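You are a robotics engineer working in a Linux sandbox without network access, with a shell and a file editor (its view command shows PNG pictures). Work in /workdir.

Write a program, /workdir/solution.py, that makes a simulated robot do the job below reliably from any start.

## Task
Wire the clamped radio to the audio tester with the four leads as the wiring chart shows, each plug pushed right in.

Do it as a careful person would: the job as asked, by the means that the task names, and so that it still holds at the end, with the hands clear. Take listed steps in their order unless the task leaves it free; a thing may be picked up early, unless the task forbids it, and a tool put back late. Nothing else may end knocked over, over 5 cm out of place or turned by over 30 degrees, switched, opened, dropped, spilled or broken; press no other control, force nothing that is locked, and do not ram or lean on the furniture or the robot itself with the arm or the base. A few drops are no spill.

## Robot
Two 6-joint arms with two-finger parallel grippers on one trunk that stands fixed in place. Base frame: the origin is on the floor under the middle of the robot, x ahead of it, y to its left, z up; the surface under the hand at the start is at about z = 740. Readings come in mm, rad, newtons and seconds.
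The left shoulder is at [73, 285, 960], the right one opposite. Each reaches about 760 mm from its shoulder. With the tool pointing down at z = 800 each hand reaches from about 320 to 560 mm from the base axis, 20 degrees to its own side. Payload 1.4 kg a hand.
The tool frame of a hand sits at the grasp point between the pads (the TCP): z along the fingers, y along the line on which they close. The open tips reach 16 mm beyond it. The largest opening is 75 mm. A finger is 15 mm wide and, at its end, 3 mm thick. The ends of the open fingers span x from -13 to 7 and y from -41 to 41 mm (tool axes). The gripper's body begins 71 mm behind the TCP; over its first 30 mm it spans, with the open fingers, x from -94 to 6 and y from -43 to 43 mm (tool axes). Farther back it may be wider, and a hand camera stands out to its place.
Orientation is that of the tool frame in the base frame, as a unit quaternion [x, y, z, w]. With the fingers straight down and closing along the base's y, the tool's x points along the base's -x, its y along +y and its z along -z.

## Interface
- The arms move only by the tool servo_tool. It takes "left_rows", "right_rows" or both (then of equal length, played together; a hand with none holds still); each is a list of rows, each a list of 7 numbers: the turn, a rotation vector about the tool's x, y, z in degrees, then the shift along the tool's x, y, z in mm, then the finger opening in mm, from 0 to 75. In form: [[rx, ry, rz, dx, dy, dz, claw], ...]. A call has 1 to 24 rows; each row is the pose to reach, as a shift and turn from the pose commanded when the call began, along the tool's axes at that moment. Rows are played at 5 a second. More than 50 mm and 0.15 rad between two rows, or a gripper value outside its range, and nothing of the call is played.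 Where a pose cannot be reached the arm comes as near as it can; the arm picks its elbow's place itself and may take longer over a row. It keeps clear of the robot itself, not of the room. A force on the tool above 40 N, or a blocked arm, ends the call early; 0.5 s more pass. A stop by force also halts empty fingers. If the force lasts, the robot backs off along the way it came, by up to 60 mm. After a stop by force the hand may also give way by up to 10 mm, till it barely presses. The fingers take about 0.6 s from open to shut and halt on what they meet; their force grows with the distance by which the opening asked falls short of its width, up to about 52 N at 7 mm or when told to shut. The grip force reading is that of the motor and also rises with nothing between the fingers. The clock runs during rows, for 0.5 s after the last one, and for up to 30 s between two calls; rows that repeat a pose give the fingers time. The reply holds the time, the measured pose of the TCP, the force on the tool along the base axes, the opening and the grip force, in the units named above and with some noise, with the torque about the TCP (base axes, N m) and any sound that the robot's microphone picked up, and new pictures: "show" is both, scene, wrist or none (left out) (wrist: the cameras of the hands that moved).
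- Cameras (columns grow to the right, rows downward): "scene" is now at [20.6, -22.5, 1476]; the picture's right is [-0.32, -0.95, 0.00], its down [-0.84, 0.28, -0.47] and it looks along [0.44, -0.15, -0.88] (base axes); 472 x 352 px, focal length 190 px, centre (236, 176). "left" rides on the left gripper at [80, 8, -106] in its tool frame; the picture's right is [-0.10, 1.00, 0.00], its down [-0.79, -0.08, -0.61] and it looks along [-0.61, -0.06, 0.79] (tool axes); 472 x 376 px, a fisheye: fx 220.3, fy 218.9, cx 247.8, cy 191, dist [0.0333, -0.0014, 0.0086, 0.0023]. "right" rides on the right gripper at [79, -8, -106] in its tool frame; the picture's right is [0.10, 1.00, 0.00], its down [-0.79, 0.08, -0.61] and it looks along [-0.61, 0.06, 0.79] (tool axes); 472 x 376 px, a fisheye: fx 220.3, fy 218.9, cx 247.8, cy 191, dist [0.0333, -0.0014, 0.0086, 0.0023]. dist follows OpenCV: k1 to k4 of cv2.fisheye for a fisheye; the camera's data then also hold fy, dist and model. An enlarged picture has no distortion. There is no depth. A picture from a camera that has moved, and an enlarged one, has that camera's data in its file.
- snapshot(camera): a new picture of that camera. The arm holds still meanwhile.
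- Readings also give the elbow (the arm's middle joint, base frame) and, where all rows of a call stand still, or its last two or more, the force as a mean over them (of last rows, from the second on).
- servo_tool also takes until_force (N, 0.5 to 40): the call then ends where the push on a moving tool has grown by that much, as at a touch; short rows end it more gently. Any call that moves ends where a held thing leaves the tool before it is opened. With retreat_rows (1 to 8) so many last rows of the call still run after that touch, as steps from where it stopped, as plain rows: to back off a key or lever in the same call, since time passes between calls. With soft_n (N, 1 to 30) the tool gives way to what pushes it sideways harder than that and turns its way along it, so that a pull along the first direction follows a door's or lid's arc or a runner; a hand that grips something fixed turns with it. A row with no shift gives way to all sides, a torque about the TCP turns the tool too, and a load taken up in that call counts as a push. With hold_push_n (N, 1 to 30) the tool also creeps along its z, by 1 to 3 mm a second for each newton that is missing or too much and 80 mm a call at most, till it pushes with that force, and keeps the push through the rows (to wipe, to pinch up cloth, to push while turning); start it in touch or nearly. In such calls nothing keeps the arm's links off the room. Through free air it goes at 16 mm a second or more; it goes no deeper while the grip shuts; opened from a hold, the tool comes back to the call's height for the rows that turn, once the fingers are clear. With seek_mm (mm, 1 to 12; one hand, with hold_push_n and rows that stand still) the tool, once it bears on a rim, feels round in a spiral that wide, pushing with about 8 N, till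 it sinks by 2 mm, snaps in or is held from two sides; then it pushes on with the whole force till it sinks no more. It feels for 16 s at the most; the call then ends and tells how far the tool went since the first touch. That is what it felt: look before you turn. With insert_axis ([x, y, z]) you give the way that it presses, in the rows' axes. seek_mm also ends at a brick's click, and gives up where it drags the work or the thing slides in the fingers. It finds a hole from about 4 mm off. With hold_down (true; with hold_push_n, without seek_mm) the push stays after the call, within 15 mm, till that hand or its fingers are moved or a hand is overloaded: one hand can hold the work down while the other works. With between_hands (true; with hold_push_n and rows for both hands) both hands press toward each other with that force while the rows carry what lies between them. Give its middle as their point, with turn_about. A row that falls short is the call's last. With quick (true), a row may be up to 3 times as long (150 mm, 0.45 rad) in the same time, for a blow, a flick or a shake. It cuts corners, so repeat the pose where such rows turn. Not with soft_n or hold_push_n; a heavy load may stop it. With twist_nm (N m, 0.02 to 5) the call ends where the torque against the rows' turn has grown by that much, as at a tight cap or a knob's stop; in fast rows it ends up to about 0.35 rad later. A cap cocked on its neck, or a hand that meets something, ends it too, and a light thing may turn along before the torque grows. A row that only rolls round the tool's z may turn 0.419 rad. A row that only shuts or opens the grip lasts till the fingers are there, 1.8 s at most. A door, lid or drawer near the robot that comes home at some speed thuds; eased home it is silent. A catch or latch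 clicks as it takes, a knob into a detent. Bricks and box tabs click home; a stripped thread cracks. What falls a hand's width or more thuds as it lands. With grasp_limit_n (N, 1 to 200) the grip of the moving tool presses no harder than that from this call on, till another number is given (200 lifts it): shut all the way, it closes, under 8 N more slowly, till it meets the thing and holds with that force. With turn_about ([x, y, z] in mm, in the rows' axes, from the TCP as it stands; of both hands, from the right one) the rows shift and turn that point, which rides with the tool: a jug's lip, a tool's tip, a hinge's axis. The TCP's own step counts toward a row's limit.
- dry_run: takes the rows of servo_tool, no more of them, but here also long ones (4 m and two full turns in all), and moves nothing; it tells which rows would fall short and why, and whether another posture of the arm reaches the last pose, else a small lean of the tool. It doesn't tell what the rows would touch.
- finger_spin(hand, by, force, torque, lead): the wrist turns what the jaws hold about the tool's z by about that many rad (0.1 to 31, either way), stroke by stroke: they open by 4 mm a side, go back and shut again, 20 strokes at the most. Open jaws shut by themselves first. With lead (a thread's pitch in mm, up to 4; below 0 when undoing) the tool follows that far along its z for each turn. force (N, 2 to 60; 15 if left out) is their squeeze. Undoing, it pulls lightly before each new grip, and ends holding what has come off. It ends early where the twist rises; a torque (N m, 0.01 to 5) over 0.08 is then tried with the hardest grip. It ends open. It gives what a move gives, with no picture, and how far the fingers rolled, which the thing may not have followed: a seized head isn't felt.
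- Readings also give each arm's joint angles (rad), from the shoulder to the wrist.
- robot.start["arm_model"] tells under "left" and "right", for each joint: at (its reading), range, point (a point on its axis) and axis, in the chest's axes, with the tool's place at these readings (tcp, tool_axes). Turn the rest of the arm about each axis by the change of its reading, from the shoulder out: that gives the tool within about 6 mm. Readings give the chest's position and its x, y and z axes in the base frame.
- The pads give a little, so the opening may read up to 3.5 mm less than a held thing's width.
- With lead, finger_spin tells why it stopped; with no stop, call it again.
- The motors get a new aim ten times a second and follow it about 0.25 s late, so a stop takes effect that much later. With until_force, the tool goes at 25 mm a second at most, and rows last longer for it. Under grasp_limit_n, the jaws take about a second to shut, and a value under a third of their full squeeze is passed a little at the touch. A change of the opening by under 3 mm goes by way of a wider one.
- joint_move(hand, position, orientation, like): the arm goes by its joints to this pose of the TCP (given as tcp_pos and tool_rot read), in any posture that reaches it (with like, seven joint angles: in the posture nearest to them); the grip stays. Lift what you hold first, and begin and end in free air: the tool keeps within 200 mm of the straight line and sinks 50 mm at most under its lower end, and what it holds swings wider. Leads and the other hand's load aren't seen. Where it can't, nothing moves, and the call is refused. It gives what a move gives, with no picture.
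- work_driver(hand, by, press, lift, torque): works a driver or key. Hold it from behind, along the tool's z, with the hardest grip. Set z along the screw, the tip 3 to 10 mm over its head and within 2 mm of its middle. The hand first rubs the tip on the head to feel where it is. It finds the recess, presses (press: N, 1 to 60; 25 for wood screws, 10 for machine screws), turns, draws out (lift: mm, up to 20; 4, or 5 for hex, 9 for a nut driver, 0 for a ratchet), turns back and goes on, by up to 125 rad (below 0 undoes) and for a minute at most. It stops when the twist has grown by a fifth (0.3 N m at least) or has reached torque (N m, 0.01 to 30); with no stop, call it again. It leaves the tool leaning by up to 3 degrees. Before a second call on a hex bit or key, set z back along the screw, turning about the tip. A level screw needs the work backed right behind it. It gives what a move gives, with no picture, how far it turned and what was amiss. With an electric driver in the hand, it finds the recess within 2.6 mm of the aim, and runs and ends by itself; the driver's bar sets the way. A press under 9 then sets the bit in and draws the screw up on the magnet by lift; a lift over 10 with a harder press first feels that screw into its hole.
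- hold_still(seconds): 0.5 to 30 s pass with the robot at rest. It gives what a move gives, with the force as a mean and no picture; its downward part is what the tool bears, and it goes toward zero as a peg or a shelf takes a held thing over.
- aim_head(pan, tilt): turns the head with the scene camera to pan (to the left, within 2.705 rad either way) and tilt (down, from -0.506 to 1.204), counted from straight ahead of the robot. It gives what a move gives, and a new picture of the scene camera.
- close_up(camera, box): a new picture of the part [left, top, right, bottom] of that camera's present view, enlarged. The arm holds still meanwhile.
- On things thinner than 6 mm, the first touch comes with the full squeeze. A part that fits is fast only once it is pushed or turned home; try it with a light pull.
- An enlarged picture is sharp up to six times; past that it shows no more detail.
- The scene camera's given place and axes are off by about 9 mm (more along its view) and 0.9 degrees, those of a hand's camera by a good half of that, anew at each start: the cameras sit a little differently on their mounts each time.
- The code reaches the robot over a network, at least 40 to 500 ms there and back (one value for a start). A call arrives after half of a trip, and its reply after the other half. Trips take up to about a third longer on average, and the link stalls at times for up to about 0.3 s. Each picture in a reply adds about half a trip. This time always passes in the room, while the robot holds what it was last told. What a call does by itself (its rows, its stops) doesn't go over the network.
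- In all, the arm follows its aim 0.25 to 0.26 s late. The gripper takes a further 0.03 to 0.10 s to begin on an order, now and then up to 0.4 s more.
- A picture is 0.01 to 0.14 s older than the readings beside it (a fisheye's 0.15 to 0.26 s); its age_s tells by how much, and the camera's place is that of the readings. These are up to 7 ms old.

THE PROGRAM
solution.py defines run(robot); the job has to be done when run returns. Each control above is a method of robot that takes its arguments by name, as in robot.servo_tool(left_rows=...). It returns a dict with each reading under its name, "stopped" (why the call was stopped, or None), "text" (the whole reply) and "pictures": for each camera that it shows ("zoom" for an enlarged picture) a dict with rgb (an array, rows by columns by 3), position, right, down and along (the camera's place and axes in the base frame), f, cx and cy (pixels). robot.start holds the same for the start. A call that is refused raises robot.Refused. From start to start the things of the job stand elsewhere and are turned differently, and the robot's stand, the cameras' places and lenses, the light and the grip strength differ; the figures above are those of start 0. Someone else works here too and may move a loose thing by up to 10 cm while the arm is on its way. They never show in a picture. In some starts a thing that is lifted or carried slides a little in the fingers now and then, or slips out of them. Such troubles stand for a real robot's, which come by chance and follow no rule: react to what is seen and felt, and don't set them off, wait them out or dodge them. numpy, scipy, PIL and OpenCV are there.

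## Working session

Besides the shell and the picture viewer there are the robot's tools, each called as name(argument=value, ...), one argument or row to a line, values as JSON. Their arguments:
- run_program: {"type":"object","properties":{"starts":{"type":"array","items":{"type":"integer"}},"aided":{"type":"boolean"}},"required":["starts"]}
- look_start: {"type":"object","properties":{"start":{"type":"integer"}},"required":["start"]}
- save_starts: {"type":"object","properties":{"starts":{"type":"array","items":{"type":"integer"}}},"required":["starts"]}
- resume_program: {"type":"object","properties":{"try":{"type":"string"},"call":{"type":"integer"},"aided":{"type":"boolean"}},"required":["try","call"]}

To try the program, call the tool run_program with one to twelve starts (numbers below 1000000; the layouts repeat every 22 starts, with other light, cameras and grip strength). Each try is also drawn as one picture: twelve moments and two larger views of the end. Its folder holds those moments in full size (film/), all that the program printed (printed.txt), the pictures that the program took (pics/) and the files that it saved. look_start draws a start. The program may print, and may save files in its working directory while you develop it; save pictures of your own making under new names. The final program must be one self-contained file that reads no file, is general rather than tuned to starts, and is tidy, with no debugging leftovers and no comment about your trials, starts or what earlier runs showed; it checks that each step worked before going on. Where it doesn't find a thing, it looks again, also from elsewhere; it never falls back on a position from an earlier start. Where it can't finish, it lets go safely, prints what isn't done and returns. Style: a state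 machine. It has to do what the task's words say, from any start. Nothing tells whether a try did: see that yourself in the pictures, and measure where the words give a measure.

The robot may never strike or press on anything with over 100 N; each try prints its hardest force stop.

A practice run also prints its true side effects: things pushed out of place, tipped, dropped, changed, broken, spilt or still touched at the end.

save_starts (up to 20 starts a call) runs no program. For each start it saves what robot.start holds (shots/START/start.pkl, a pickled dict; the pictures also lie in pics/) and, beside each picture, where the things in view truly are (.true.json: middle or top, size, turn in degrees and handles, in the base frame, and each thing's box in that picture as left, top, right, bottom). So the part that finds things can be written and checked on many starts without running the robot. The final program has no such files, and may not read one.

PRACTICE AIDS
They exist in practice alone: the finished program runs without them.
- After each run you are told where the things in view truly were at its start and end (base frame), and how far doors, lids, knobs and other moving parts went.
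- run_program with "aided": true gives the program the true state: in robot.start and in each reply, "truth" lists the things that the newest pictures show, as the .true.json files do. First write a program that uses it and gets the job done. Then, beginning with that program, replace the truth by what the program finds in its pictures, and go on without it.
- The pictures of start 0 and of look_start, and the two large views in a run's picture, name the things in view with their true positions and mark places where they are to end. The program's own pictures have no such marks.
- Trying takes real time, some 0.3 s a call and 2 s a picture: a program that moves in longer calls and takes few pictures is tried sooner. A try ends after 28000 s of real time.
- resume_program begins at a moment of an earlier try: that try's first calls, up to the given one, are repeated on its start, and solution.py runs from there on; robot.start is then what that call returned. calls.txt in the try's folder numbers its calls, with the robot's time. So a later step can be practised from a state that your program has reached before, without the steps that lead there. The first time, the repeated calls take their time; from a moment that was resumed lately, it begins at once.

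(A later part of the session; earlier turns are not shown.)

View /workdir/tmp/a.png

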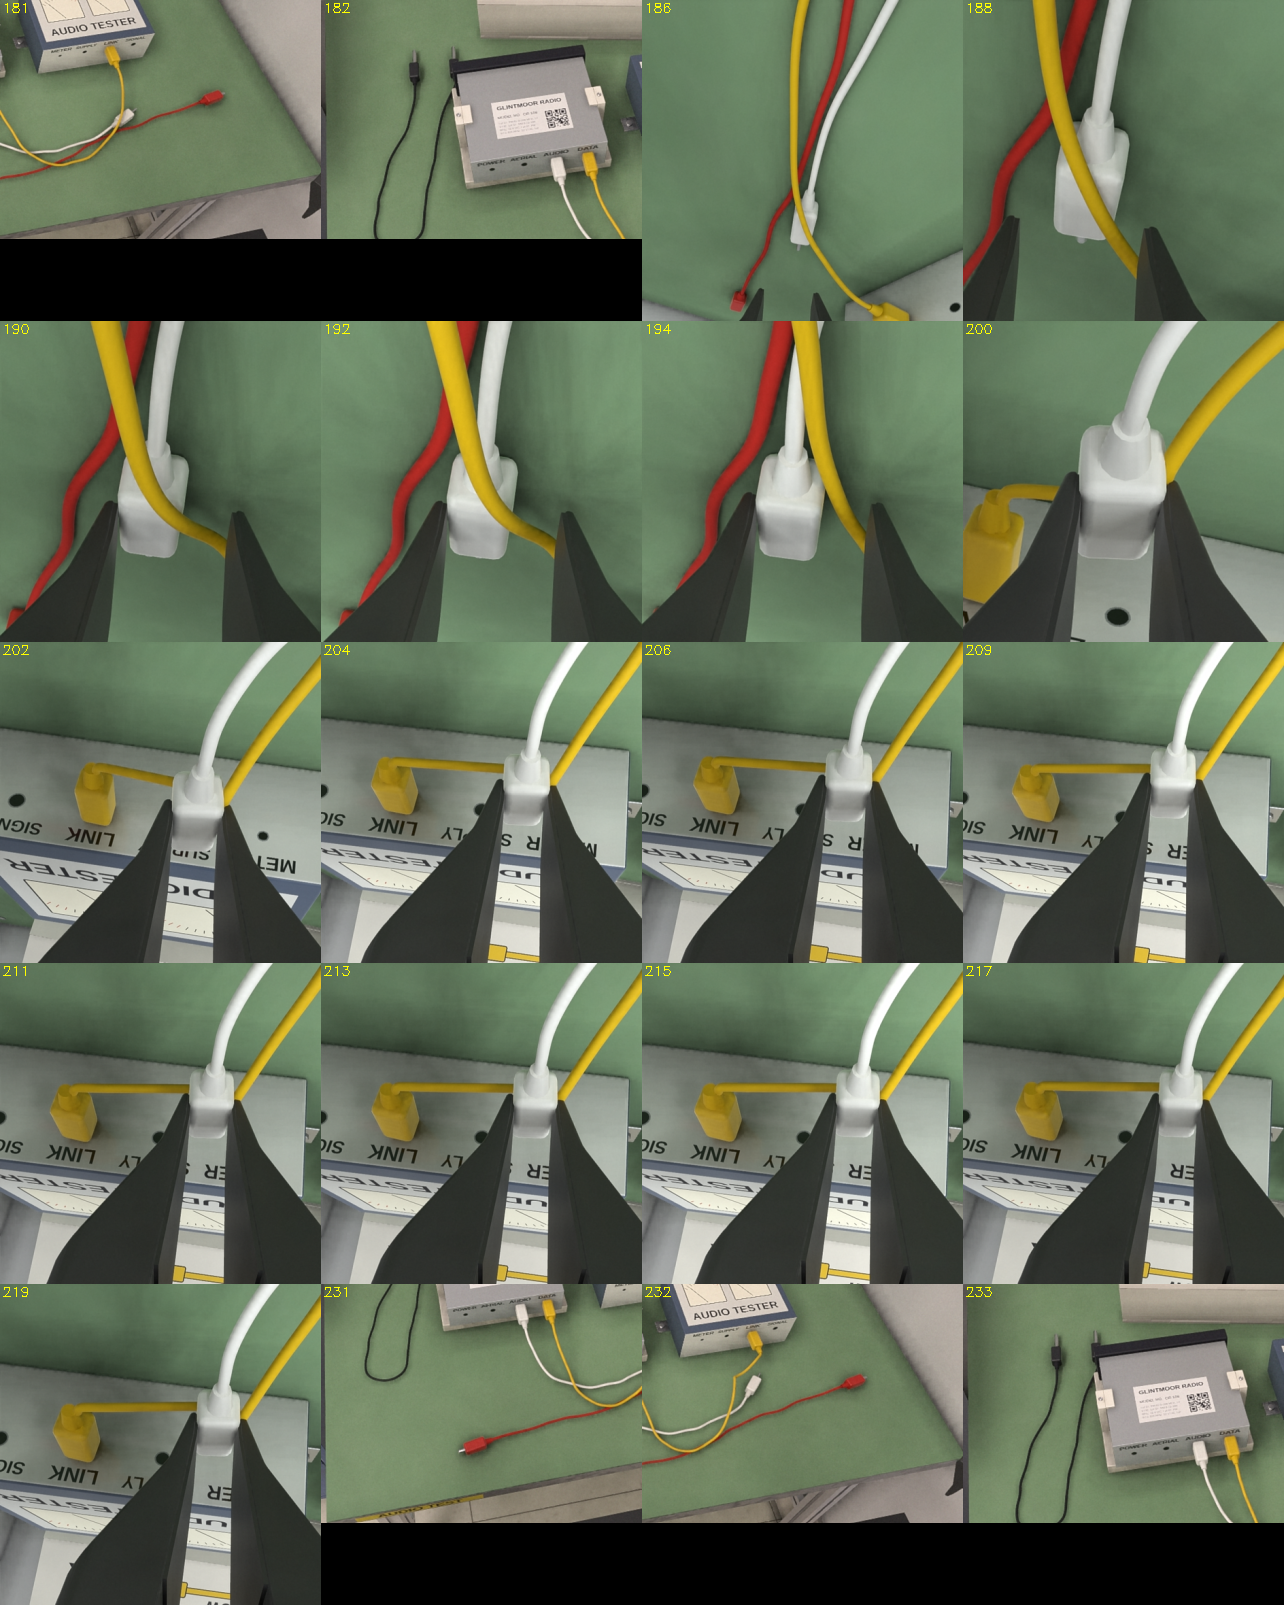

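```bash
cd /workdir; cat dev/parts/60_plan.py
```

```text
# ---------------------------------------------------------------- what to do next

@dataclass
class Step:
    """Work on one end of a lead: the end that belongs in `unit`."""
    cost: float
    colour: str
    unit: str
    arm: Arm


@dataclass
class Job(Step):
    """Take the plug that lies at `plug` to its socket, or else lay it down at the handier `spot`."""
    plug: np.ndarray
    hold: Hold
    spot: np.ndarray = None

    @property
    def tool(self):
        return self.plug @ self.hold.pose


@dataclass
class Tug(Step):
    """Pinch the cable with the hand at `tool` and shift it by `pull`, to bring its plug within reach."""
    tool: np.ndarray
    pull: np.ndarray


class Workplace:
    """The bench, the units and the plugs that sit in them."""

    def __init__(self, bench, panels):
        self.bench, self.panels = bench, panels
        self.sockets = {}
        self.seated = set()
        self.failures = Counter()           # by end, a pair of colour and unit
        self.misses = Counter()             # pushes beside the hole, by end
        self.fumbles = Counter()            # failed grasps in a row, by end
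        self.setbacks = []                  # the steps that are not to be repeated: failed ones, and tugs
        self.phantoms = []                  # the jobs whose plug was seen from the head but not from close by

    @property
    def face_x(self):
        return min(panel.pose[0, 3] for panel in self.panels.values())

    def in_socket(self, colour, name, short=0.0):
        """A plug's pose in its panel's frame when it is `short` of being right in."""
        return pose(SOCKETS[self.sockets[name][colour]] - [PLUG_HALF[0] + short, 0, 0])

    def socket(self, colour, name, short=0.0):
        return self.panels[name].pose @ self.in_socket(colour, name, short)

    def solids(self):
        """What stands on the bench, as boxes (pose, low corner, high corner); the last one holds the chart."""
        return ([(panel.pose, *HOUSING[name]) for name, panel in self.panels.items()]
                + [(self.socket(*end), (-28, -8, -8), (15, 8, 8)) for end in sorted(self.seated)]
                + [(self.panels["radio"].pose, (180, -520, -46), (420, 95, 320))])

    def gaps(self, points):
        """How far points keep from the solids, the wall, the tool cabinet and the robot's stand."""
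        gaps = [box_gap(place(inv(T), points), low, high) for T, low, high in self.solids()]
        return np.min([*gaps, points[:, 1] - self.bench.right + 30,
                       box_gap(points, (self.bench.front + 210, self.bench.left + 35, 0), (2000, 2000, 980)),
                       box_gap(points, (-500, -500, 0), (170, 500, 895))], 0)

    def clearance(self, arm, tool, opening=OPEN):
        """How far the hand keeps from all these, even if it is tilted by some degrees more than it reads."""
        points = arm.points(opening)
        return (self.gaps(place(tool, points)) - 0.08 * norm(points, axis=1)).min()

    def awkwardness(self, arm, tool):
        """The cost of gripping at a pose where the arm sways or sags, or where it has failed before."""
        failed = [apart(tool, step.tool) for step in self.setbacks if step.arm is arm]
        return (3 * arm.unsteadiness(tool) + ramp(norm((tool[:3, 3] - arm.pivots[0])[:2]), 500, 600)
                + sum(0.7 + (angle < 0.15) for distance, angle in failed if distance < 30))

    def route(self, arm, goal):
        """Postures that lead to `goal`, by way of a folded arm where the hand would else come near something."""
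        folded = [np.r_[joints[0], arm.FOLDED[1:]] for joints in (arm.joints, goal)]
        routes = ([goal], [np.r_[goal[0], arm.joints[1:]], goal], [np.r_[arm.joints[0], goal[1:]], goal],
                  [*folded, goal])
        return min(routes, key=lambda route: len(route) / 25
                   + sum(ramp(self.clearance(arm, T), 70, -30) ** 2 for T in arm.arc(route, 12)))

    def anchor(self, colour):
        """Where the cable leaves the lead's seated plug, or None."""
        return next((self.socket(*end, 25)[:3, 3] for end in self.seated if end[0] == colour), None)


class Planner:
    """Chooses the next step from one layout."""
    HOLDS = sorted((Hold(*np.radians([lean, roll]), backward) for roll in range(-21, 22, 7) for lean, backward in
                    [*product((0, 10), (False, True)), *product(range(20, 46, 5), [False])]),
                   key=lambda hold: hold.cost)

    def __init__(self, work, layout, arms):
        self.work, self.layout, self.arms = work, layout, arms
        self.loose = {colour: self.likely(colour) for colour in COLOURS}

    def likely(self, colour):
        """The poses of a lead's loose plugs, as far as they are seen."""
        phantoms = [job.plug for job in self.work.phantoms if job.colour == colour]
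        found = [(score - 0.15 * sum(apart(T, X)[0] < 12 for X in phantoms), T)
                 for score, T in self.layout.plugs(colour)]
        found = [T for score, T in sorted(found, key=lambda item: -item[0]) if score > self.layout.LIKELY]
        return found[:sum((colour, name) not in self.work.seated for name in UNITS)]

    def open_ends(self):
        """For each end that is not in its socket: its colour, its unit and where its plug lies, or None."""
        middle = np.mean([panel.pose[1, 3] for panel in self.work.panels.values()])
        for colour in COLOURS:
            names = [name for name in UNITS if (colour, name) not in self.work.seated]
            plugs = sorted(self.loose[colour], key=lambda T: -T[1, 3])
            if len(plugs) == 1 and plugs[0][1, 3] < middle:
                names.reverse()
            pairing = product if colour == "black" else zip             # the long lead reaches either way round
            yield from ((colour, name, plug) for name, plug in pairing(names, (plugs + [None, None])[:len(names)]))

    def choose(self):
        """The cheapest step that brings an open end nearer to its socket, or None."""
        best, ends = None, [(self.urgency(*end), *end) for end in self.open_ends()]
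        for urgency, colour, name, plug in sorted(ends, key=lambda end: end[0]):
            if best is not None and best.cost <= urgency:
                break
            step = next(filter(None, self.steps(colour, name, plug)), None)
            if step is not None:
                step.cost += urgency
                best = step if best is None or step.cost < best.cost else best
        return best

    def steps(self, colour, name, plug):
        """The ways to bring an end nearer to its socket, the best first; None for each that cannot be had."""
        anchor = self.work.anchor(colour)
        others = [anchor] if anchor is not None else [T[:3, 3] for T in self.loose[colour] if T is not plug]
        if plug is not None:
            strand = self.layout.strand(colour, place(plug, [-12, 0, 0]))
            if self.remote(plug):
                yield self.tug(colour, name, *strand, others)
            if self.work.fumbles[colour, name] < 2:
                yield self.job(colour, name, plug, self.arms)
            if not self.remote(plug):
                yield self.tug(colour, name, *strand, others)
        if others:
            points, along = self.layout.strand(colour, others[0])
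            yield self.tug(colour, name, points, along.max(initial=0) - along, others, cost=2 + 7 * (plug is not None))
        else:
            yield self.tug(colour, name, *self.layout.strand(colour), others)

    def remote(self, plug):
        """Whether a plug is out of sight or lies far back, so that it had better be drawn forward by its cable."""
        return plug is None or plug[0, 3] > self.work.face_x + 110

    def overhang(self, colour, plug):
        """How far back a plug's cable falls over the bench's left edge, from 0 to 1.

        The hinder strand of a hanging loop is taken first, or the loop may hook round the corner."""
        bench = self.work.bench
        points = [] if plug is None else self.layout.strand(colour, place(plug, [-12, 0, 0]))[0]
        return ramp(points[-1, 0] - bench.front, 0, 150) if len(points) and points[-1, 1] > bench.left - 25 else 0.0

    def urgency(self, colour, name, plug):
        """Least for plugs near the panels and for a lead that is half done; the long black one comes last.

        An end waits while its cable would hang down from the socket onto another lead's plug."""
        cost = 0.8 * self.work.failures[colour, name]
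        if colour == "black":
            return cost + 45 - 5 * self.remote(plug) + 6 * (name == "tester") - 4.5 * self.overhang(colour, plug)
        below = inv(self.work.socket(colour, name))
        cost += 10 * any(box_gap(place(below, T[:3, 3])[:2], (-115, 0), (15, 0)) < 36
                         for other in COLOURS if other not in (colour, "black") for T in self.loose[other])
        if plug is not None and plug[0, 3] < self.work.face_x:
            ys = [panel.pose[1, 3] for panel in self.work.panels.values()]
            away = box_gap(plug[:2, 3], (self.work.face_x, min(ys) - 80), (np.inf, max(ys) + 80))
            cost -= 4 * ramp(away, 220, 60) + 8 * ramp(away, 100, 40)
        return cost + 16 - 4 * (self.work.anchor(colour) is not None)

    def usable(self, colour):
        """The holds for a plug; the black one's long pin must stay in the camera's view."""
        return [hold for hold in self.HOLDS if colour != "black" or hold.lean < 0.65]

    def holds(self, arm, plug, among):
        """Those of the holds with which an arm can grip a lying plug, with their costs."""
        for hold in among:
            tool = plug @ hold.pose
            clearance = min(self.work.clearance(arm, tool), 12)
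            if clearance > 0 and arm.reaches(tool, shifted(tool, [0, 0, HOVER + 20])):
                yield hold.cost + (12 - clearance) / 6 + self.work.awkwardness(arm, tool), hold

    def pushing_holds(self, arm, colour, name):
        """The holds with which an arm can push a plug into its socket."""
        able = {hold for hold in self.usable(colour) if hold.pushes and not hold.roll and arm.reaches(
            *(self.work.socket(colour, name, short) @ hold.pose for short in (-8, 90)))}
        return [hold for hold in self.HOLDS if hold.upright in able]

    def job(self, colour, name, plug, arms):
        """The plainest way to take a lying plug to its socket, or else to a handier place; or None."""
        room = self.layout.room(colour)
        covered = 1.5 * ramp(self.layout.at(room, place(plug, corners([-12, -4, 4, 12], [0], [0]))).min(), 9, 4)
        pushing = {arm: self.pushing_holds(arm, colour, name) for arm in self.arms}
        options = []
        for arm in arms:
            stretch = ramp(norm((self.work.socket(colour, name)[:3, 3] - arm.pivots[0])[:2]), 450, 620)
            options += [(cost + stretch, True, arm, hold)
                        for cost, hold in islice(self.holds(arm, plug, pushing[arm]), 8)]
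        if min((option[0] for option in options), default=np.inf) > 3:
            options += [(cost + 2.5, False, arm, hold) for arm in arms
                        for cost, hold in islice(self.holds(arm, plug, self.usable(colour)), 10)]
        tried = set()
        for cost, direct, arm, hold in sorted(options, key=lambda option: option[0]):
            if (direct, arm, hold.upright) not in tried:
                tried.add((direct, arm, hold.upright))
                spot = None if direct else self.relay_spot(colour, name, plug, arm, hold.upright, pushing)
                if direct or spot is not None:
                    return Job(0.5 * cost + covered, colour, name, arm, plug, hold, spot)
        return None

    def squared(self, job, roll):
        """The job with the hand rolled, as far as it can be, to a plug that its cable has twisted up onto an edge."""
        rolled = replace(job.hold, roll=float(np.clip(roll, -0.37, 0.37)))
        if abs(roll) > 0.25 and abs(roll - job.hold.roll) > 0.33 and any(self.holds(job.arm, job.plug, [rolled])):
            return replace(job, hold=rolled)
        return job

    def unhandiness(self, T, room):
        """How badly a plug would lie at T for picking it up."""
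        return (2 * ramp(self.layout.at(room, place(T, corners([-20, 0, 20], [0], [0]))).min(), 40, 8)
                + 3 * ramp(self.work.gaps(T[None, :3, 3])[0], 75, 20) + 4 * ramp(T[0, 3], 420, 720)
                + 3 * ramp(self.work.bench.inside(T[:3, 3]), 85, 10) + 3 * ramp(abs(heading(T)), 1.6, 2.3))

    def places(self, colour, name, plug):
        """Points on the mat before the units to which a plug's cable reaches."""
        bench, anchor, socket = self.work.bench, self.work.anchor(colour), self.work.socket(colour, name)[:3, 3]
        points = corners(np.arange(bench.front + 55, self.work.face_x - 50, 22),
                         np.arange(bench.right + 60, bench.left - 60, 25), [PLUG_Z])
        if anchor is None:
            return points
        return points[norm(points - anchor, axis=1) < max(norm(plug[:3, 3] - anchor), norm(socket - anchor) + 20)]

    def can_lay(self, arm, tool):
        return self.work.clearance(arm, tool) > 8 and arm.reaches(tool)

    def spare_spot(self, colour, name, arm, grip):
        """A free place on the mat near a held plug, to lay it down."""
        room, plug = self.layout.room(None), arm.tool @ grip
        spots = [level_pose(point, heading(plug) + yaw) for point in self.places(colour, name, plug)
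                 for yaw in (0, 0.6, -0.6, 1.1, -1.1) if point[0] < self.work.face_x - 75]
        spots.sort(key=lambda T: self.unhandiness(T, room) + np.dot(apart(T, plug), [1 / 70, 1]))
        return next((T for T in spots if self.can_lay(arm, T @ inv(grip))), spots[0])

    def relay_spot(self, colour, name, plug, giver, hold, pushing):
        """A free place on the mat where an arm can lay a plug down for one of the pushing holds, or None."""
        room, socket = self.layout.room(None), self.work.socket(colour, name)[:3, 3]
        takers = [arm for arm in self.arms if pushing[arm]]
        points = [point for point in self.places(colour, name, plug) if norm((point - giver.pivots[0])[:2]) < 600
                  and any(norm((point - arm.pivots[0])[:2]) < 590 for arm in takers)]
        spots = [level_pose(point, yaw) for point in points for yaw in (0, 0.6, -0.6, 1.3, -1.3)]
        costs = [self.unhandiness(T, room) + 0.3 * abs(heading(T)) + norm(T[:3, 3] - socket) / 400 for T in spots]
        best, least = None, np.inf
        for k in np.argsort(costs)[:300]:
            tool = spots[k] @ hold.pose
            if costs[k] < least and self.can_lay(giver, tool):
                for arm in takers:
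                    beyond = shifted(spots[k], 25 * unit((tool[:3, 3] - arm.pivots[0]) * [1, 1, 0]))
                    for cost, _ in islice(self.holds(arm, beyond, pushing[arm][:12]), 1):
                        best, least = (spots[k], costs[k] + cost) if costs[k] + cost < least else (best, least)
        return best

    def tug(self, colour, name, points, along, others, cost=2.0):
        """A pull at a strand of cable that draws its plug forward, or None.

        `along` counts from the end that leads to the plug; `others` is where the lead's other plug is, if known."""
        if not len(points):
            return None
        anchor, end = self.work.anchor(colour), points[along.argmin()]
        room, crowd = self.layout.room(colour), self.layout.at(self.layout.crowd(colour), points)
        costs = np.abs(along - 75) / 150 + 8 * ramp(self.layout.at(room, points), 36, 8) ** 2
        free = (along > 30) & (along < 400) & (crowd < 1.35 * np.median(crowd))
        tethers = np.full(len(points), np.inf)
        if anchor is not None:
            free &= norm(points - anchor, axis=1) > 85
            tethers = np.maximum(norm(points - anchor, axis=1), 0.8 * (along.max() - along))
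        best, least = None, np.inf
        for k in sorted(np.nonzero(free)[0][::2], key=lambda k: costs[k]):
            for arm in self.arms if costs[k] < least else []:
                pinches = sorted(self.pinches(arm, cable_pose(points, points[k])), key=lambda option: option[0])
                for grip, pinch in pinches[:1]:
                    for rest, pull in self.pulls(pinch, end, along[k], room, others, tethers[k]):
                        if costs[k] + grip + rest < least and self.can_pull(arm, pinch, pull):
                            best, least = Tug(cost, colour, name, arm, pinch, pull), costs[k] + grip + rest
        return best

    def pinches(self, arm, cable):
        """The tool's poses in which an arm can pinch a cable, with their costs."""
        outward = (cable[:3, 3] - arm.pivots[0])[:2]
        about = np.pi * (cable[:2, 0] @ outward < 0)
        for askew, lean in product((0, 0.4, -0.4, 0.8, -0.8), (0.0, 0.25)):
            pinch = cable @ pose([0, 0, 8.5], turn([0, 0, about + askew]) @ leaning(lean))
            clearance = min(self.work.clearance(arm, pinch, PINCH_OPEN), 12)
            if (norm(outward) < 620 and clearance > 1 and arm.reaches(pinch, shifted(pinch, [0, 0, 90]))
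                    and arm.unsteadiness(pinch) < 0.5):
                yield 1.5 * abs(askew) + lean + (12 - clearance) / 10 + self.work.awkwardness(arm, pinch), pinch

    def pulls(self, pinch, end, trailing, room, others, tether):
        """Shifts of a pinched cable, within `tether` of its other end, with their costs, the least first.

        The fingers should not cross another lead, and the trailing end should come to lie well and by itself."""
        options = []
        for angle, length in product(np.radians(np.arange(0, 360, 20)), (70, 110, 150, 200)):
            pull = length * np.array([np.cos(angle), np.sin(angle), 0])
            path, tail = np.linspace(0, 1, 11)[:, None] * pull + pinch[:3, 3] * [1, 1, 0], end * [1, 1, 0]
            slack = max(norm(tail - path[0]), 0.9 * trailing)
            for hand in path:
                tail = hand + unit(tail - hand) * min(slack, norm(tail - hand))
            rest = level_pose(tail + [0, 0, PLUG_Z], np.arctan2(*(tail - hand)[1::-1]))
            if (norm((tail - end)[:2]) > 32 + trailing / 7 and self.work.bench.inside(hand) > 30
                    and all(norm((hand - other)[:2]) < tether for other in others)):
                crossing = ramp(self.layout.at(room, path[2:]).min(), 32, 12)
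                crowding = sum(ramp(norm((tail - other)[:2]), 95, 35) for other in others)
                options.append((self.unhandiness(rest, room) + length / 300 + 4 * (crossing + crowding), pull))
        return sorted(options, key=lambda option: option[0])[:25]

    def can_pull(self, arm, pinch, pull):
        stops = [shifted(pinch, pull * share) for share in (0.25, 0.5, 0.75, 1)]
        return all(self.work.clearance(arm, T, PINCH_OPEN) > 1 for T in stops) and arm.reaches(*stops[1::2])


def cable_pose(points, near):
    """A level pose on the cable that these points cover, next to `near` and with x along the cable."""
    points = points[norm(points - points[norm(points - near, axis=1).argmin()], axis=1) < 14]
    way = np.linalg.svd(points - points.mean(0), full_matrices=False)[2][0]
    return level_pose([*points.mean(0)[:2], PLUG_Z], np.arctan2(way[1], way[0]))
```

```bash
cd /workdir; cat dev/parts/10_geometry.py dev/parts/20_view.py; sed -n 60,114p dev/parts/45_panel.py; sed -n 120,200p dev/hook.py
```

```text
# ---------------------------------------------------------------- geometry

def unit(v):
    v = np.asarray(v, float)
    return v / (norm(v, axis=-1, keepdims=True) + 1e-12)


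def turn(vector):
    return cv2.Rodrigues(np.asarray(vector, float))[0]


def turn_of(matrix):
    return Rotation.from_matrix(matrix).as_rotvec()


def pose(position=(0, 0, 0), rotation=None):
    T = np.eye(4)
    T[:3, 3] = position
    if rotation is not None:
        T[:3, :3] = rotation
    return T


def level_pose(position, yaw):
    return pose(position, turn([0, 0, yaw]))


def heading(T):
    return float(np.arctan2(T[1, 0], T[0, 0]))


def wrap(angle):
    return (angle + np.pi) % (2 * np.pi) - np.pi


def place(T, points):
    return np.asarray(points, float) @ T[:3, :3].T + T[:3, 3]


def nudged(T, step):
    """T shifted by step[:3] and turned by step[3:], in its own axes."""
    return T @ pose(step[:3], turn(step[3:6]))


def shifted(T, offset):
    return pose(offset) @ T


def at_height(T, z):
    return shifted(T, [0, 0, z - T[2, 3]])


def apart(A, B):
    """Distance and angle between two poses."""
    return norm(A[:3, 3] - B[:3, 3]), norm(turn_of(A[:3, :3].T @ B[:3, :3]))


def corners(xs, ys, zs):
    return np.array(list(product(xs, ys, zs)), float)


def cuboid(T, low, high):
    return place(T, corners(*zip(low, high)))


def lattice(low, high, step=12.0):
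    return corners(*[np.linspace(a, b, int((b - a) / step) + 2) for a, b in zip(low, high)])


def straight(A, B, stride=40.0):
    """Poses along the straight way from A to B, without A."""
    spin, way = turn_of(B[:3, :3] @ A[:3, :3].T), B[:3, 3] - A[:3, 3]
    n = int(max(1, np.ceil(norm(way) / stride), np.ceil(norm(spin) / max(0.145, stride / 330))))
    return [pose(A[:3, 3] + way * k / n, turn(spin * k / n) @ A[:3, :3]) for k in range(1, n + 1)]


def through(*poses, stride=40.0):
    return [T for A, B in zip(poses, poses[1:]) for T in straight(A, B, stride)]


def box_gap(points, low, high):
    """Signed distance of points from an axis-parallel box."""
    d = np.maximum(np.asarray(low) - points, points - np.asarray(high))
    return norm(np.maximum(d, 0), axis=-1) + np.minimum(d.max(-1), 0)

# ---------------------------------------------------------------- pictures

class View:
    """A picture with its camera; `offset` corrects the camera's given place, and `mat` is the mat's usual colour."""

    def __init__(self, picture, offset=(0, 0, 0), mat=MAT_RGB):
        self.rgb = np.ascontiguousarray(picture["rgb"])
        self.origin = np.asarray(picture["position"], float) + offset
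        self.axes = np.array([picture["right"], picture["down"], picture["along"]], float)
        self.focal = np.array([picture["f"], picture.get("fy", picture["f"])], float)
        self.centre = np.array([picture["cx"], picture["cy"]], float) - 0.5
        self.dist = picture["dist"] if picture.get("model") == "fisheye" else None
        self.size = np.array(self.rgb.shape[1::-1])
        self.image = cv2.GaussianBlur(self.rgb.astype(np.float32), (0, 0), 0.7)
        self.mat = mat_colour(self.rgb, mat)

    def _stretch(self, angle):
        return 1 + sum(k * angle ** (2 * n + 2) for n, k in enumerate(self.dist))

    def project(self, points):
        c = (np.asarray(points, float) - self.origin) @ self.axes.T
        if self.dist is None:
            return self.centre + self.focal * c[..., :2] / np.maximum(c[..., 2:], 1e-3)
        r = norm(c[..., :2], axis=-1, keepdims=True) + 1e-9
        angle = np.arctan2(r, c[..., 2:])
        return self.centre + self.focal * c[..., :2] / r * angle * self._stretch(angle)

    def ray(self, pixels):
        xy = (np.asarray(pixels, float) - self.centre) / self.focal
        z = np.ones_like(xy[..., :1])
        if self.dist is not None:
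            r = angle = norm(xy, axis=-1, keepdims=True) + 1e-9
            for _ in range(8):
                angle = r / self._stretch(angle)
            xy, z = xy / r * np.sin(angle), np.cos(angle)
        return unit(np.concatenate([xy, z], -1) @ self.axes)

    def on_level(self, pixels, z):
        ray = self.ray(pixels)
        return self.origin + ray * (z - self.origin[2]) / ray[..., 2:]

    def sees(self, points, border=0):
        pixels = self.project(points)
        return ((pixels >= border) & (pixels <= self.size - 1 - border)).all(-1)

    def frame(self, points):
        """The box of pixels around these points, for an enlarged picture."""
        pixels = self.project(points)
        low = np.clip(pixels.min(0), 0, self.size - 24)
        return [int(v) for v in (*low, *np.clip(pixels.max(0) + 1, low + 24, self.size))]

    def cover(self, *bodies, margin=0):
        """A mask of the pixels that convex bodies, given by their corners, cover."""
        mask = np.zeros(self.rgb.shape[:2], np.uint8)
        for body in bodies:
            cv2.fillConvexPoly(mask, cv2.convexHull(np.clip(self.project(body), -9e3, 9e3).round().astype(np.int32)), 1)
        return cv2.dilate(mask, disc(margin))

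    def colours(self, points):
        """The picture's colours at a grid of points in space."""
        return pick(self.rgb, self.project(points), cv2.INTER_CUBIC)


def pick(image, pixels, how=cv2.INTER_LINEAR):
    grid = np.asarray(pixels, np.float32).reshape(-1, pixels.shape[-2], 2)
    values = cv2.remap(image, grid[..., 0], grid[..., 1], how, borderMode=cv2.BORDER_REPLICATE)
    return values.reshape(pixels.shape[:-1] + image.shape[2:])


def ramp(value, low, high):
    return np.clip((value - low) / (high - low), 0, 1)


def disc(radius):
    return cv2.getStructuringElement(cv2.MORPH_ELLIPSE, (2 * int(radius) + 1,) * 2)


def mat_colour(rgb, usual=MAT_RGB):
    """The mat's colour in a picture with a warm or a cool cast; the usual one where little of the mat shows."""
    r, g, b = np.moveaxis(np.log(rgb.astype(np.float32) + 4), -1, 0)
    green = (g - (r + b) / 2 > 0.13) & (np.abs(r - b) < 0.55) & (rgb[..., 1] > 0.45 * usual[1])
    return np.median(rgb[green], 0) if green.mean() > 0.03 else np.array(usual)


def colour_maps(rgb, mat, vivid=1.0):
    """How much each pixel looks like each lead, and like the mat, whose colour sets the white balance.

    With `vivid` under 1, paler reds, yellows and blacks count too."""
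    log = np.log((rgb.astype(np.float32) + 4) / (mat + 4).astype(np.float32))
    light = log[..., 1]
    red = log[..., 0] - light + np.log(MAT_RGB[0] / MAT_RGB[1])
    blue = log[..., 2] - light + np.log(MAT_RGB[2] / MAT_RGB[1])
    grey = ramp(red, -0.2, -0.1) * ramp(red, 0.35, 0.2) * ramp(blue, -0.3, -0.15) * ramp(blue, 0.45, 0.3)
    return {"red": ramp(red / vivid, 0.25, 0.6) * ramp(blue, -0.6, -0.35),
            "yellow": ramp(blue / vivid, -0.45, -0.8) * ramp(red, -0.15, 0) * ramp(red, 0.75, 0.5),
            "white": grey * ramp(light, -0.35, 0.0),
            "black": ramp(light / vivid, -0.5, -0.9) * np.maximum(ramp(red, -0.34, -0.2), ramp(light, -0.9, -1.2))
            * ramp(red, 0.4, 0.2) * ramp(blue, -0.6, -0.35),
            "grey": grey,
            "mat": ramp(red, -0.1, -0.2) * ramp(blue, -0.1, -0.2)}


def ink(rgb, width):
    """How much darker than their surroundings marks up to `width` pixels wide are."""
    grey = cv2.GaussianBlur(rgb.astype(np.float32).mean(2), (0, 0), 0.8)
    paper = cv2.morphologyEx(grey, cv2.MORPH_CLOSE, np.ones((width, width), np.uint8))
    return 1 - (grey + 4) / (cv2.blur(paper, (5, 5)) + 4)


def outline_misfit(view, T, points, outward, reach, hidden=None, inner=None):
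    """Finds a model's outline within `reach` mm of where the pose T puts it.

    Gives a function that tells the misfit (mm) of each point found at a pose, and which points were found.
    `hidden` masks pixels out; in the picture `inner`, the model is brighter than what surrounds it."""
    there = place(T, points)
    scale = view.focal[0] / norm(there - view.origin, axis=1)
    pixels = view.project(there)
    normal = unit(view.project(there + outward @ T[:3, :3].T) - pixels)
    along = unit(view.project(there + np.cross(outward @ T[:3, :3].T, there - view.origin) * 1e-3) - pixels)
    across = along[:, ::-1] * [1, -1]
    across *= np.sign((across * normal).sum(1, keepdims=True))
    width = max(2.0, reach * scale.mean())
    steps = np.arange(-width - 1.5, width + 1.6, 0.5)
    line = pixels[:, None] + steps[:, None] * across[:, None]
    profile = sum(pick(view.image, line + side * along[:, None]) for side in (-2, 0, 2)) / 3
    rise = norm(profile[:, 4:] - profile[:, :-4], axis=2) / (profile[:, 2:-2].mean(2) + 40) ** 0.5
    if inner is not None:
        fall = pick(inner, line)
        rise *= ramp(fall[:, :-4] - fall[:, 4:], 0, 0.03)
    steps = steps[2:-2]
    best = np.argmax((rise * np.exp(-0.5 * (steps / width) ** 2))[:, 1:-1], 1) + 1
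    before, top, after = (rise[np.arange(len(best)), best + k] for k in (-1, 0, 1))
    step = steps[best] + 0.5 * np.clip(0.5 * (before - after) / np.minimum(before - 2 * top + after, -1e-6), -1, 1)
    good = (top > 0.6) & (top >= np.maximum(before, after)) & view.sees(there, 4)
    if hidden is not None:
        good &= pick(hidden, line).max(1) == 0
    found, across = (pixels + step[:, None] * across)[good], (across / scale[:, None])[good]
    return lambda X: ((view.project(place(X, points[good])) - found) * across).sum(1), good


def point_misfit(view, points, pixels):
    """A function that tells, for a pose, how far (mm) a model's points appear from these pixels."""
    def misfit(X):
        there = place(X, points)
        return ((view.project(there) - pixels) / view.focal * norm(there - view.origin, axis=1)[:, None]).ravel()
    return misfit


def settle(T, misfits, prior, spread):
    """The pose near T that fits best, heeding outliers little.

    `misfits` pairs each misfit function with its noise; `spread` (mm, rad) ties the pose to `prior`."""
    def errors(X):
        D = inv(prior) @ X
        return np.concatenate([np.r_[D[:3, 3], turn_of(D[:3, :3])] / spread] + [f(X) / noise for f, noise in misfits])

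    for _ in range(6):
        error = errors(T)
        weight = np.r_[np.ones(6), 1 / np.sqrt(1 + error[6:] ** 2)]
        slope = np.array([errors(nudged(T, step)) - error for step in np.eye(6) * 1e-4]).T / 1e-4
        T = nudged(T, -np.linalg.lstsq(slope * weight[:, None], error * weight, rcond=None)[0])
    return T
        maps, cells = self._likeness(view, guess, hidden, reach)
        votes = sum(cv2.dilate(np.maximum(match - 0.6, 0) ** 2, disc(reach / 4)) for match in maps)
        row, column = np.unravel_index(cv2.GaussianBlur(votes, (0, 0), 2).argmax(), votes.shape)
        T = guess @ pose([0, (cells - column) * self.CELL, (cells - row) * self.CELL])
        spread = np.repeat([0.5, 0.002], 3) * min(reach, 24)
        for near in (min(6, reach / 2), 2.8, 1.6):
            maps, cells = self._likeness(view, T, hidden, near)
            points, seen = [], []
            for (row, column), match in zip(self.patches, maps):
                down, right = np.unravel_index(match.argmax(), match.shape)
                around = match[max(down - 1, 0):down + 2, max(right - 1, 0):right + 2]
                if match.max() > 0.75 and around.shape == (3, 3) and around.all():
                    points.append(self._point(row, column))
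                    seen.append(self._point(row + down - cells + peak(around[:, 1]),
                                            column + right - cells + peak(around[1])))
            if len(points) < 4:
                return None
            marks = point_misfit(view, np.array(points), view.project(place(T, seen)))
            T = settle(T, [(marks, 0.15 * near)], guess, spread)
            rim, _ = outline_misfit(view, T, self.rim, self.outward, 0.6 * near, hidden)
            T = settle(T, [(marks, 0.15 * near), (rim, 0.3 * near)], guess, spread)
        agree = (norm(marks(T).reshape(-1, 2), axis=1) < 0.6).sum()
        edge = (np.abs(rim(T)) < 0.6).sum()
        return T if agree >= max(4, 0.6 * len(points)) and agree + edge / 3 >= 11 else None

    def labels(self):
        """The four labels' pictures, from left to right."""
        rows = np.s_[:round((self.HIGH - LABEL_Z + 5) / self.CELL)]
        middles = np.round((self.HALF_WIDTH - SOCKETS[:, 1]) / self.CELL).astype(int)
        return [self.marks[rows, middle - 51:middle + 52] for middle in middles]

    def bores(self):
        """The four holes' radii, from left to right."""
        row = round(self.HIGH / self.CELL)
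        holes = [self.marks[row - 14:row + 15, middle - 14:middle + 15]
                 for middle in np.round((self.HALF_WIDTH - SOCKETS[:, 1]) / self.CELL).astype(int)]
        return np.array([np.sqrt((hole > 0.5 * hole.max()).sum() / np.pi) * self.CELL for hole in holes])


def correlation(picture, clear, patch):
    """How well a patch matches the clear part of a picture at each shift; 0 where too little of it is clear."""
    def sums(a, b):
        return cv2.matchTemplate(a, b, cv2.TM_CCORR)

    ones, shown = np.ones_like(patch), picture * clear
    count = np.maximum(sums(clear, ones), 1)
    mine, its = sums(shown, ones), sums(clear, patch)
    scatter = (sums(shown ** 2, ones) - mine ** 2 / count) * (sums(clear, patch ** 2) - its ** 2 / count)
    enough = (count > 0.6 * patch.size) & (its > 0.6 * patch.sum())
    return enough * (sums(shown, patch) - mine * its / count) / np.sqrt(np.maximum(scatter, 1e-2))


def peak(values):
    """Where the parabola through three values peaks, counted from the middle one."""
    return float(np.clip(0.5 * (values[0] - values[2]) / min(values[0] - 2 * values[1] + values[2], -1e-6), -1, 1))
    def __init__(self, robot): self._r = robot; self.start = robot.start; self.Refused = robot.Refused; self.calls = self.pics = 0
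    def __getattr__(self, name):
        def call(**k):
            r = getattr(self._r, name)(**k); self.calls += 1; self.pics += len(r.get('pictures') or ())
            DBG['t'] = r.get('t', DBG['t']); DBG['reply'] = r
            if r.get('truth') is not None and r.get('pictures'): DBG['truth'] = r['truth']
            if name == 'hold_still': log('  sway')
            if r.get('heard'): log('  heard', r['heard'])
            if r.get('stopped'): log('  stopped', r['stopped'][8:75])
            x = [l for l in r.get('text', '').split('\n') if 'short' in l or 'reach' in l or 'clear' in l]
            if x: log('  note', x[0][:160])
            return r
        return call
def run(robot):
    R = _Robot(robot); W = DBG['W'] = Wiring(R); t0 = time.time(); c0 = time.process_time()
    try: W.run()
    except Exception: log(traceback.format_exc()); raise
    finally:
        if W.work: pickle.dump({k: p.__dict__ for k, p in W.work.panels.items()}, open('dbg/panels.pkl', 'wb'))
        log('END seated', len(W.work.seated) if W.work else None, 'rounds', W.rounds, 'calls', R.calls, 'pics', R.pics, f'real {time.time() - t0:.0f} cpu {time.process_time() - c0:.0f}')
```

```bash
cd /workdir; cat dev/parts/40_plug.py; sed -n 1,59p dev/parts/45_panel.py; grep -n "def find_holes" -A28 dev/parts/30_scene.py; ls runs/051_start371 runs/051_start371/pics | head -20
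```

```text
# ---------------------------------------------------------------- fingers and plugs, seen from a hand

def finger_bodies(tool, gap):
    """Both fingers as convex pieces."""
    return [place(tool, (piece + [0, gap / 2, 0]) * [1, side, 1])
            for side in (1, -1) for piece in (FINGER[:8], FINGER[4:])]


def camera_offset(view, tool, gap):
    """How far the hand's camera truly lies from its given place (tool axes), judged by the fingertips, or None."""
    maps = colour_maps(view.image, view.mat)
    dark = (view.image.max(2) < 0.75 * view.mat[1]) & (maps["mat"] < 0.5)
    labels = cv2.connectedComponents(cv2.morphologyEx(dark.astype(np.uint8), cv2.MORPH_OPEN, disc(2)))[1]
    rows, sums = [], []
    for side in (1, -1):
        tip = (FINGER_TIP + [0, gap / 2, 0]) * [1, side, 1]
        end, root = view.project(place(tool, [tip, tip + [0, 2 * side, -18]]))
        near = np.zeros(labels.shape, np.uint8)
        cv2.circle(near, tuple(int(v) for v in root), int(1.2 * norm(end - root)), 1, -1)
        finger = np.argwhere(labels == np.bincount(labels[(near > 0) & (labels > 0)], minlength=1).argmax())[:, ::-1]
        finger = finger[norm(finger - end, axis=1) < 1.5 * norm(end - root)]
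        if len(finger) < 100:
            return None
        forward = finger @ unit(end - root)
        ray = view.ray(finger[forward > forward.max() - 3].mean(0)) @ tool[:3, :3]
        rows.append(np.eye(3) - np.outer(ray, ray))
        sums.append(rows[-1] @ (tip - place(inv(tool), view.origin)))
    offset = np.linalg.lstsq(np.vstack(rows), np.concatenate(sums), rcond=None)[0]
    return offset if norm(offset) < 26 and norm(np.vstack(rows) @ offset - np.concatenate(sums)) < 1.5 else None


def silhouette(core, rounding, eye):
    """Points about 1 mm apart on the outline of a convex body seen from `eye`, and the outward directions there.

    The body is the hull of the points `core`, grown by `rounding`."""
    plane = np.linalg.svd(eye[None])[2][1:].T * norm(eye)
    hull = core[cv2.convexHull((unit(core - eye) @ plane).astype(np.float32), returnPoints=False)[:, 0]]
    points, outward = [], []
    for a, b in zip(hull, np.roll(hull, -1, 0)):
        normal = unit(np.cross(b - a, a - eye))
        normal *= np.sign(normal @ (a - core.mean(0)))
        count = int(norm((unit(b - eye) - unit(a - eye)) @ plane)) + 1
        points.extend(np.linspace(a, b, count) + normal * rounding)
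        outward.extend([normal] * count)
    return np.array(points), np.array(outward)


def sight_gap(points, line, eye):
    """How far points appear from the nearest point of a line, seen from `eye`."""
    return norm(unit(points - eye)[:, None] - unit(line - eye), axis=2).min(1) * norm(eye)


class PlugFinder:
    """Finds a plug of one colour in a picture by its colour and its outline."""
    HIDDEN = 0.4                # what a point counts that another lead covers

    def __init__(self, view, colour):
        self.view, self.colour = view, colour
        maps = colour_maps(view.image, view.mat, 0.45)
        self.fill = self.skin = maps[colour].astype(np.float32)
        r, g, b = np.moveaxis(np.log(view.image + 8), -1, 0)
        grey = np.minimum(r + b - 2 * g, 0)
        self.inner = {"red": r - g, "yellow": (r + g) / 2 - b, "white": grey + np.minimum(r, b),
                      "black": grey - np.minimum(np.maximum(r, g), np.float32(np.log(view.mat[1] + 8)))}[colour]
        self.spill = self.fill * np.float32(0.6 if colour in ("red", "yellow") else 0)
        if colour == "black":
            self.skin = np.maximum(self.fill, maps["grey"]).astype(np.float32)
        self.bare = (maps["mat"] * (1 - self.skin) * (colour != "black")).astype(np.float32)
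        maps = colour_maps(view.image, view.mat)
        others = {"red": ("yellow", "white"), "yellow": ("red", "white")}.get(colour, ("red", "yellow"))
        leads = (sum(maps[other] for other in others) > 0.7).astype(np.uint8)
        self.covered = cv2.dilate(cv2.morphologyEx(leads, cv2.MORPH_OPEN, disc(4)), disc(2))

    def outline(self, T):
        """Points on the plug's outline, and the outward directions there, in its frame.

        The glossy black body mirrors the mat where it is seen edge-on, so its long pin stands in for those parts."""
        eye = place(inv(T), self.view.origin)
        core = corners(*zip(PLUG_ROUNDING - PLUG_HALF, PLUG_HALF - PLUG_ROUNDING))
        points, outward = silhouette(core, PLUG_ROUNDING - GLINT[self.colour], eye)
        clear = sight_gap(points, np.linspace([-18, 0, 0], [-45, 0, -4], 12), eye) > 3
        if self.colour == "black":
            facing = np.sign(points) * unit(eye)
            clear &= ~((facing[:, :2] > 0) & (facing[:, :2] < 0.45) & (np.abs(points[:, :2]) > PLUG_HALF[:2] - 1.5)
                       & (points[:, 2:] < 4)).any(1)
            axis = np.linspace([PLUG_HALF[0], 0, 0], [PLUG_HALF[0] + PIN_LENGTH["black"] - PIN_SHEEN, 0, 0], 20)
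            ring = 1.2 * np.array([[0, np.cos(a), np.sin(a)] for a in np.arange(0, 6.2, np.pi / 4)])
            pin, away = silhouette(np.vstack([axis[0] + ring, axis[-1] + ring]), PIN_SHEEN, eye)
            ahead = eye[0] + (pin[:, 0] - eye[0]) * (eye[2] - PLUG_HALF[2]) / (eye[2] - pin[:, 2]) > PLUG_HALF[0] + 1
            clear &= (sight_gap(points, axis, eye) > 3) | (ahead.sum() < 3)
            return np.vstack([points[clear], pin[ahead]]), np.vstack([outward[clear], away[ahead]])
        return points[clear], outward[clear]

    def scores(self, T, shifts, margin):
        """How well the plug fits at the pose T moved by each of these shifts, from 0 to 1."""
        points, outward = (part[::2] for part in self.outline(T))
        body = corners([-10, -3, 4], [-4, 0, 4], [3])
        inside, outside, middle = (self.view.project(place(T, ring) + (shifts @ T[:3, :3].T)[:, None])
                                   for ring in (points - margin * outward, points + margin * outward, body))
        edge = ramp(pick(self.inner, inside) - pick(self.inner, outside), 0.03, 0.3)
        edge = edge * pick(self.skin, inside) * (1 - pick(self.spill, outside)) - pick(self.bare, inside)
        edge = np.where(pick(self.covered, inside) | pick(self.covered, outside), self.HIDDEN, edge)
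        fill = np.where(pick(self.covered, middle), self.HIDDEN, pick(self.fill, middle))
        return (0.7 * edge.mean(1) + 0.3 * fill.mean(1)) * self.view.sees(place(T, shifts), 10)

    def search(self, guess, shifts, turns):
        """The three best fitting poses, some way apart, among these shifts and turns of a guess."""
        scores = np.array([self.scores(guess @ pose(rotation=turn(vector)), shifts @ turn(vector), 1.5)
                           - 0.1 * norm(vector) for vector in turns])
        best = scores.max(0) - 0.001 * norm(shifts, axis=1)
        for _ in range(3):
            k = best.argmax()
            best[norm(shifts - shifts[k], axis=1) < 3.5] = -np.inf
            yield guess @ pose(shifts[k], turn(turns[scores[:, k].argmax()]))

    def fit(self, T, prior, spread):
        """The pose refined on the outline, and how well it fits, from 0 to 1."""
        for reach in (2.5, 1.8, 1.2, 0.8):
            points, outward = self.outline(T)
            misfit, _ = outline_misfit(self.view, T, points, outward, reach, self.covered, self.inner)
            T = settle(T, [(misfit, 0.2 + 0.25 * reach)], prior, spread)
        hidden = pick(self.covered, self.view.project(place(T, points))).sum()
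        share = ((np.abs(misfit(T)) < 0.5).sum() + self.HIDDEN * hidden) / len(points)
        return T, (share + self.scores(T, np.zeros((1, 3)), 1.2)[0]) / 2

    def has_cable(self, T):
        """Whether the cable leaves the end that the pose takes for the rear."""
        strips = (place(T, corners(way * np.arange(22, 32, 2), range(-4, 5), [0])).reshape(5, 9, 3) for way in (-1, 1))
        rear, front = (pick(self.fill, self.view.project(strip)).max(1).mean() for strip in strips)
        return rear > 0.5 or rear > front

    def best(self, trials, least):
        """The best pose from these trials, each the arguments of a fit, or None. A later one must be clearly better."""
        best, bar = None, least
        for trial in trials:
            T, fitness = self.fit(*trial)
            best, bar = (T, fitness + 0.06) if fitness > bar else (best, max(bar, least + 0.06))
            if bar > 0.86:
                break
        return best

    def lying(self, guess, radius):
        """Trials for a lying plug: as far off as guessed, then nearer (a stretched arm sags), then up on one edge."""
        steps, turns = np.arange(-radius, radius + 1, 2.0), corners([0], [0], np.radians(np.arange(-24, 25, 8)))
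        shifts, sure = corners(steps, steps, [0]), radius < 20
        spread = np.array([4, 6, 4, 0.04, 0.03, 0.1] if sure else [10, 10, 8, 0.06, 0.06, 0.2])
        first = next(self.search(guess, shifts, turns))
        yield first, guess if sure else first, spread
        depths = np.outer([-8, 0, 8, 16, 24, 32], unit(place(inv(guess), self.view.origin)))
        for T in self.search(guess, (shifts + depths[:, None]).reshape(-1, 3), turns):
            yield T, T, spread
        for roll in (0.5, -0.5):
            T = first @ pose(rotation=turn([roll, 0, 0]))
            yield T, T, np.r_[spread[:3], 0.2, spread[4:]]

    def on_bench(self, guess, radius):
        """A lying plug within `radius` of a guess: its pose, or None."""
        return self.best(self.lying(guess, radius), 0.6 if radius < 20 else 0.54)

    def in_hand(self, guess):
        """A plug between the fingers, or None. It may have slid in them, but keeps the pitch that it was gripped at."""
        across = np.cross(unit(place(inv(guess), self.view.origin) * [1, 0, 1]), [0, 1, 0])
        starts = self.search(guess, np.outer(np.arange(-8, 8.1, 0.5), across), np.zeros((1, 3)))
        return self.best(((T, T, [2, 0.2, 2, 0.003, 0.006, 0.003]) for T in starts), 0.42)
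# ---------------------------------------------------------------- panels, seen from a hand

class Panel:
    """The front of a unit. Its labels and holes are learnt from one picture and tracked in later ones."""
    CELL, PATCH = 0.4, 12
    HALF_WIDTH, LOW, HIGH = 86.0, -8.0, 20.0
    SPREAD = np.array([30, 30, 30, 0.06, 0.06, 0.06])

    def __init__(self, name, T):
        self.name, self.pose = name, T
        self.marks = None
        self.patches = []
        half, foot, top = FACE[name]
        ys, zs = np.linspace(4 - half, half - 4, 40), np.linspace(foot + 4, top - 4, 10)
        edges = ((corners([0], ys, [top]), [0, 0, 1]), (corners([0], ys, [foot]), [0, 0, -1]),
                 (corners([0], [half], zs), [0, 1, 0]), (corners([0], [-half], zs), [0, -1, 0]))
        self.rim = np.vstack([points for points, _ in edges])
        self.outward = np.vstack([np.tile(way, (len(points), 1)) for points, way in edges]).astype(float)

    def _ink(self, view, T, margin=0.0):
        grid = face_grid(T, self.CELL, self.HALF_WIDTH + margin, self.LOW - margin, self.HIGH + margin)
        return ink(view.colours(grid), int(11 / self.CELL)), grid

    def _point(self, row, column):
        return [0.0, self.HALF_WIDTH - column * self.CELL, self.HIGH - row * self.CELL]

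    def learn(self, view, hidden):
        """Fits the pose to the four holes and the rim and keeps the face's marks; gives the pose as seen, or None."""
        pixels = find_holes(view, self.pose)
        if pixels is None:
            return None
        holes = point_misfit(view, SOCKETS, pixels)
        T = settle(self.pose, [(holes, 20)], self.pose, [200, 200, 200, 0.002, 0.002, 0.002])
        T = settle(T, [(holes, 0.2)], self.pose, self.SPREAD)
        for reach in (4, 2, 1):
            rim, _ = outline_misfit(view, T, self.rim, self.outward, reach, hidden)
            T = settle(T, [(holes, 0.1), (rim, 0.3 + 0.2 * reach)], self.pose, self.SPREAD)
        self.marks, grid = self._ink(view, T)
        if np.abs(holes(T)).max() > 0.8 or pick(hidden, view.project(grid)).any() or not view.sees(grid).all():
            return None
        spots = [(y, LABEL_Z) for y in np.arange(-80, 81, 3.0)] + [(y, 0) for y in SOCKETS[:, 1]]
        boxes = [(round((self.HIGH - z) / self.CELL), round((self.HALF_WIDTH - y) / self.CELL)) for y, z in spots]
        self.patches = [box for box in boxes if (self._patch(self.marks, *box) > 0.25).mean() > 0.1]
        return T

    def _patch(self, marks, row, column, margin=0):
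        beyond = self.PATCH + 2 * margin + 1
        return marks[row - self.PATCH:row + beyond, column - self.PATCH:column + beyond]

    def _likeness(self, view, T, hidden, reach):
        """For each patch, how well its visible part matches at each shift up to `reach`."""
        cells = round(reach / self.CELL)
        marks, grid = self._ink(view, T, cells * self.CELL)
        clear = ((pick(hidden, view.project(grid)) == 0) & view.sees(grid)).astype(np.float32)
        return [correlation(self._patch(marks, *box, cells), self._patch(clear, *box, cells),
                            self._patch(self.marks, *box)) for box in self.patches], cells

    def track(self, view, hidden, guess, reach):
        """The pose as seen in this picture, looked for within `reach` of a guess, or None."""
68:def find_holes(view, panel):
69-    """Pixels of four evenly spaced holes in a row near the supposed panel, from left to right, or None."""
70-    cell = 0.4
71-    points = face_grid(panel, cell, 135, -85, 85)
72-    dark = ink(view.colours(points), int(13 / cell))
73-    count, labels, boxes, _ = cv2.connectedComponentsWithStats((dark > 0.35).astype(np.uint8))
74-    spots = []
75-    for k in range(1, count):
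76-        width, height, area = boxes[k, 2] * cell, boxes[k, 3] * cell, boxes[k, 4] * cell ** 2
77-        if 3 < width < 11 and 2.5 < height < 11 and 0.6 < width / height < 1.6 and area > 0.62 * width * height:
78-            spot = cv2.dilate((labels == k).astype(np.uint8), disc(2))
79-            rim = cv2.dilate(spot, disc(4)) > spot
80-            if (dark[rim] > 0.3).mean() < 0.02:
81-                spots.append(np.average(points[spot > 0], 0, np.clip(dark[spot > 0] - 0.15, 0, 0.3)))
82-    spots = sorted(spots, key=lambda spot: -spot @ panel[:3, 1])[:24]
83-    rows = [np.array(row) for row in combinations(spots, 4)]
84-    rows = [row for row in rows if 33 < norm(row[3] - row[0]) / 3 < 54 and abs(row[3, 2] - row[0, 2]) < 30]
85-    uneven = [np.abs(np.diff(row, 2, axis=0)).max() for row in rows]
86-    return view.project(rows[int(np.argmin(uneven))]) if rows and min(uneven) < 4 else None
87-
88-
89-def top_view(views, bench):
90-    """The bench as from straight above, pieced together from several pictures."""
91-    points = bench.grid(PLUG_Z)
92-    rgb, best = np.zeros(points.shape, np.uint8), np.zeros(points.shape[:2])
93-    for view in views:
94-        pixels = view.project(points)
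95-        worth = np.clip(np.minimum(pixels, view.size - 1 - pixels).min(-1), 0, 30) * view.focal[0]
96-        better = worth > best
runs/051_start371:
calls.txt
dbg
film
film.png
log.txt
pics
printed.txt
solution.py

runs/051_start371/pics:
000_left.json
000_left.png
000_right.json
000_right.png
000_scene.json
000_scene.png
003_scene.json
003_scene.png
004_zoom.json
```

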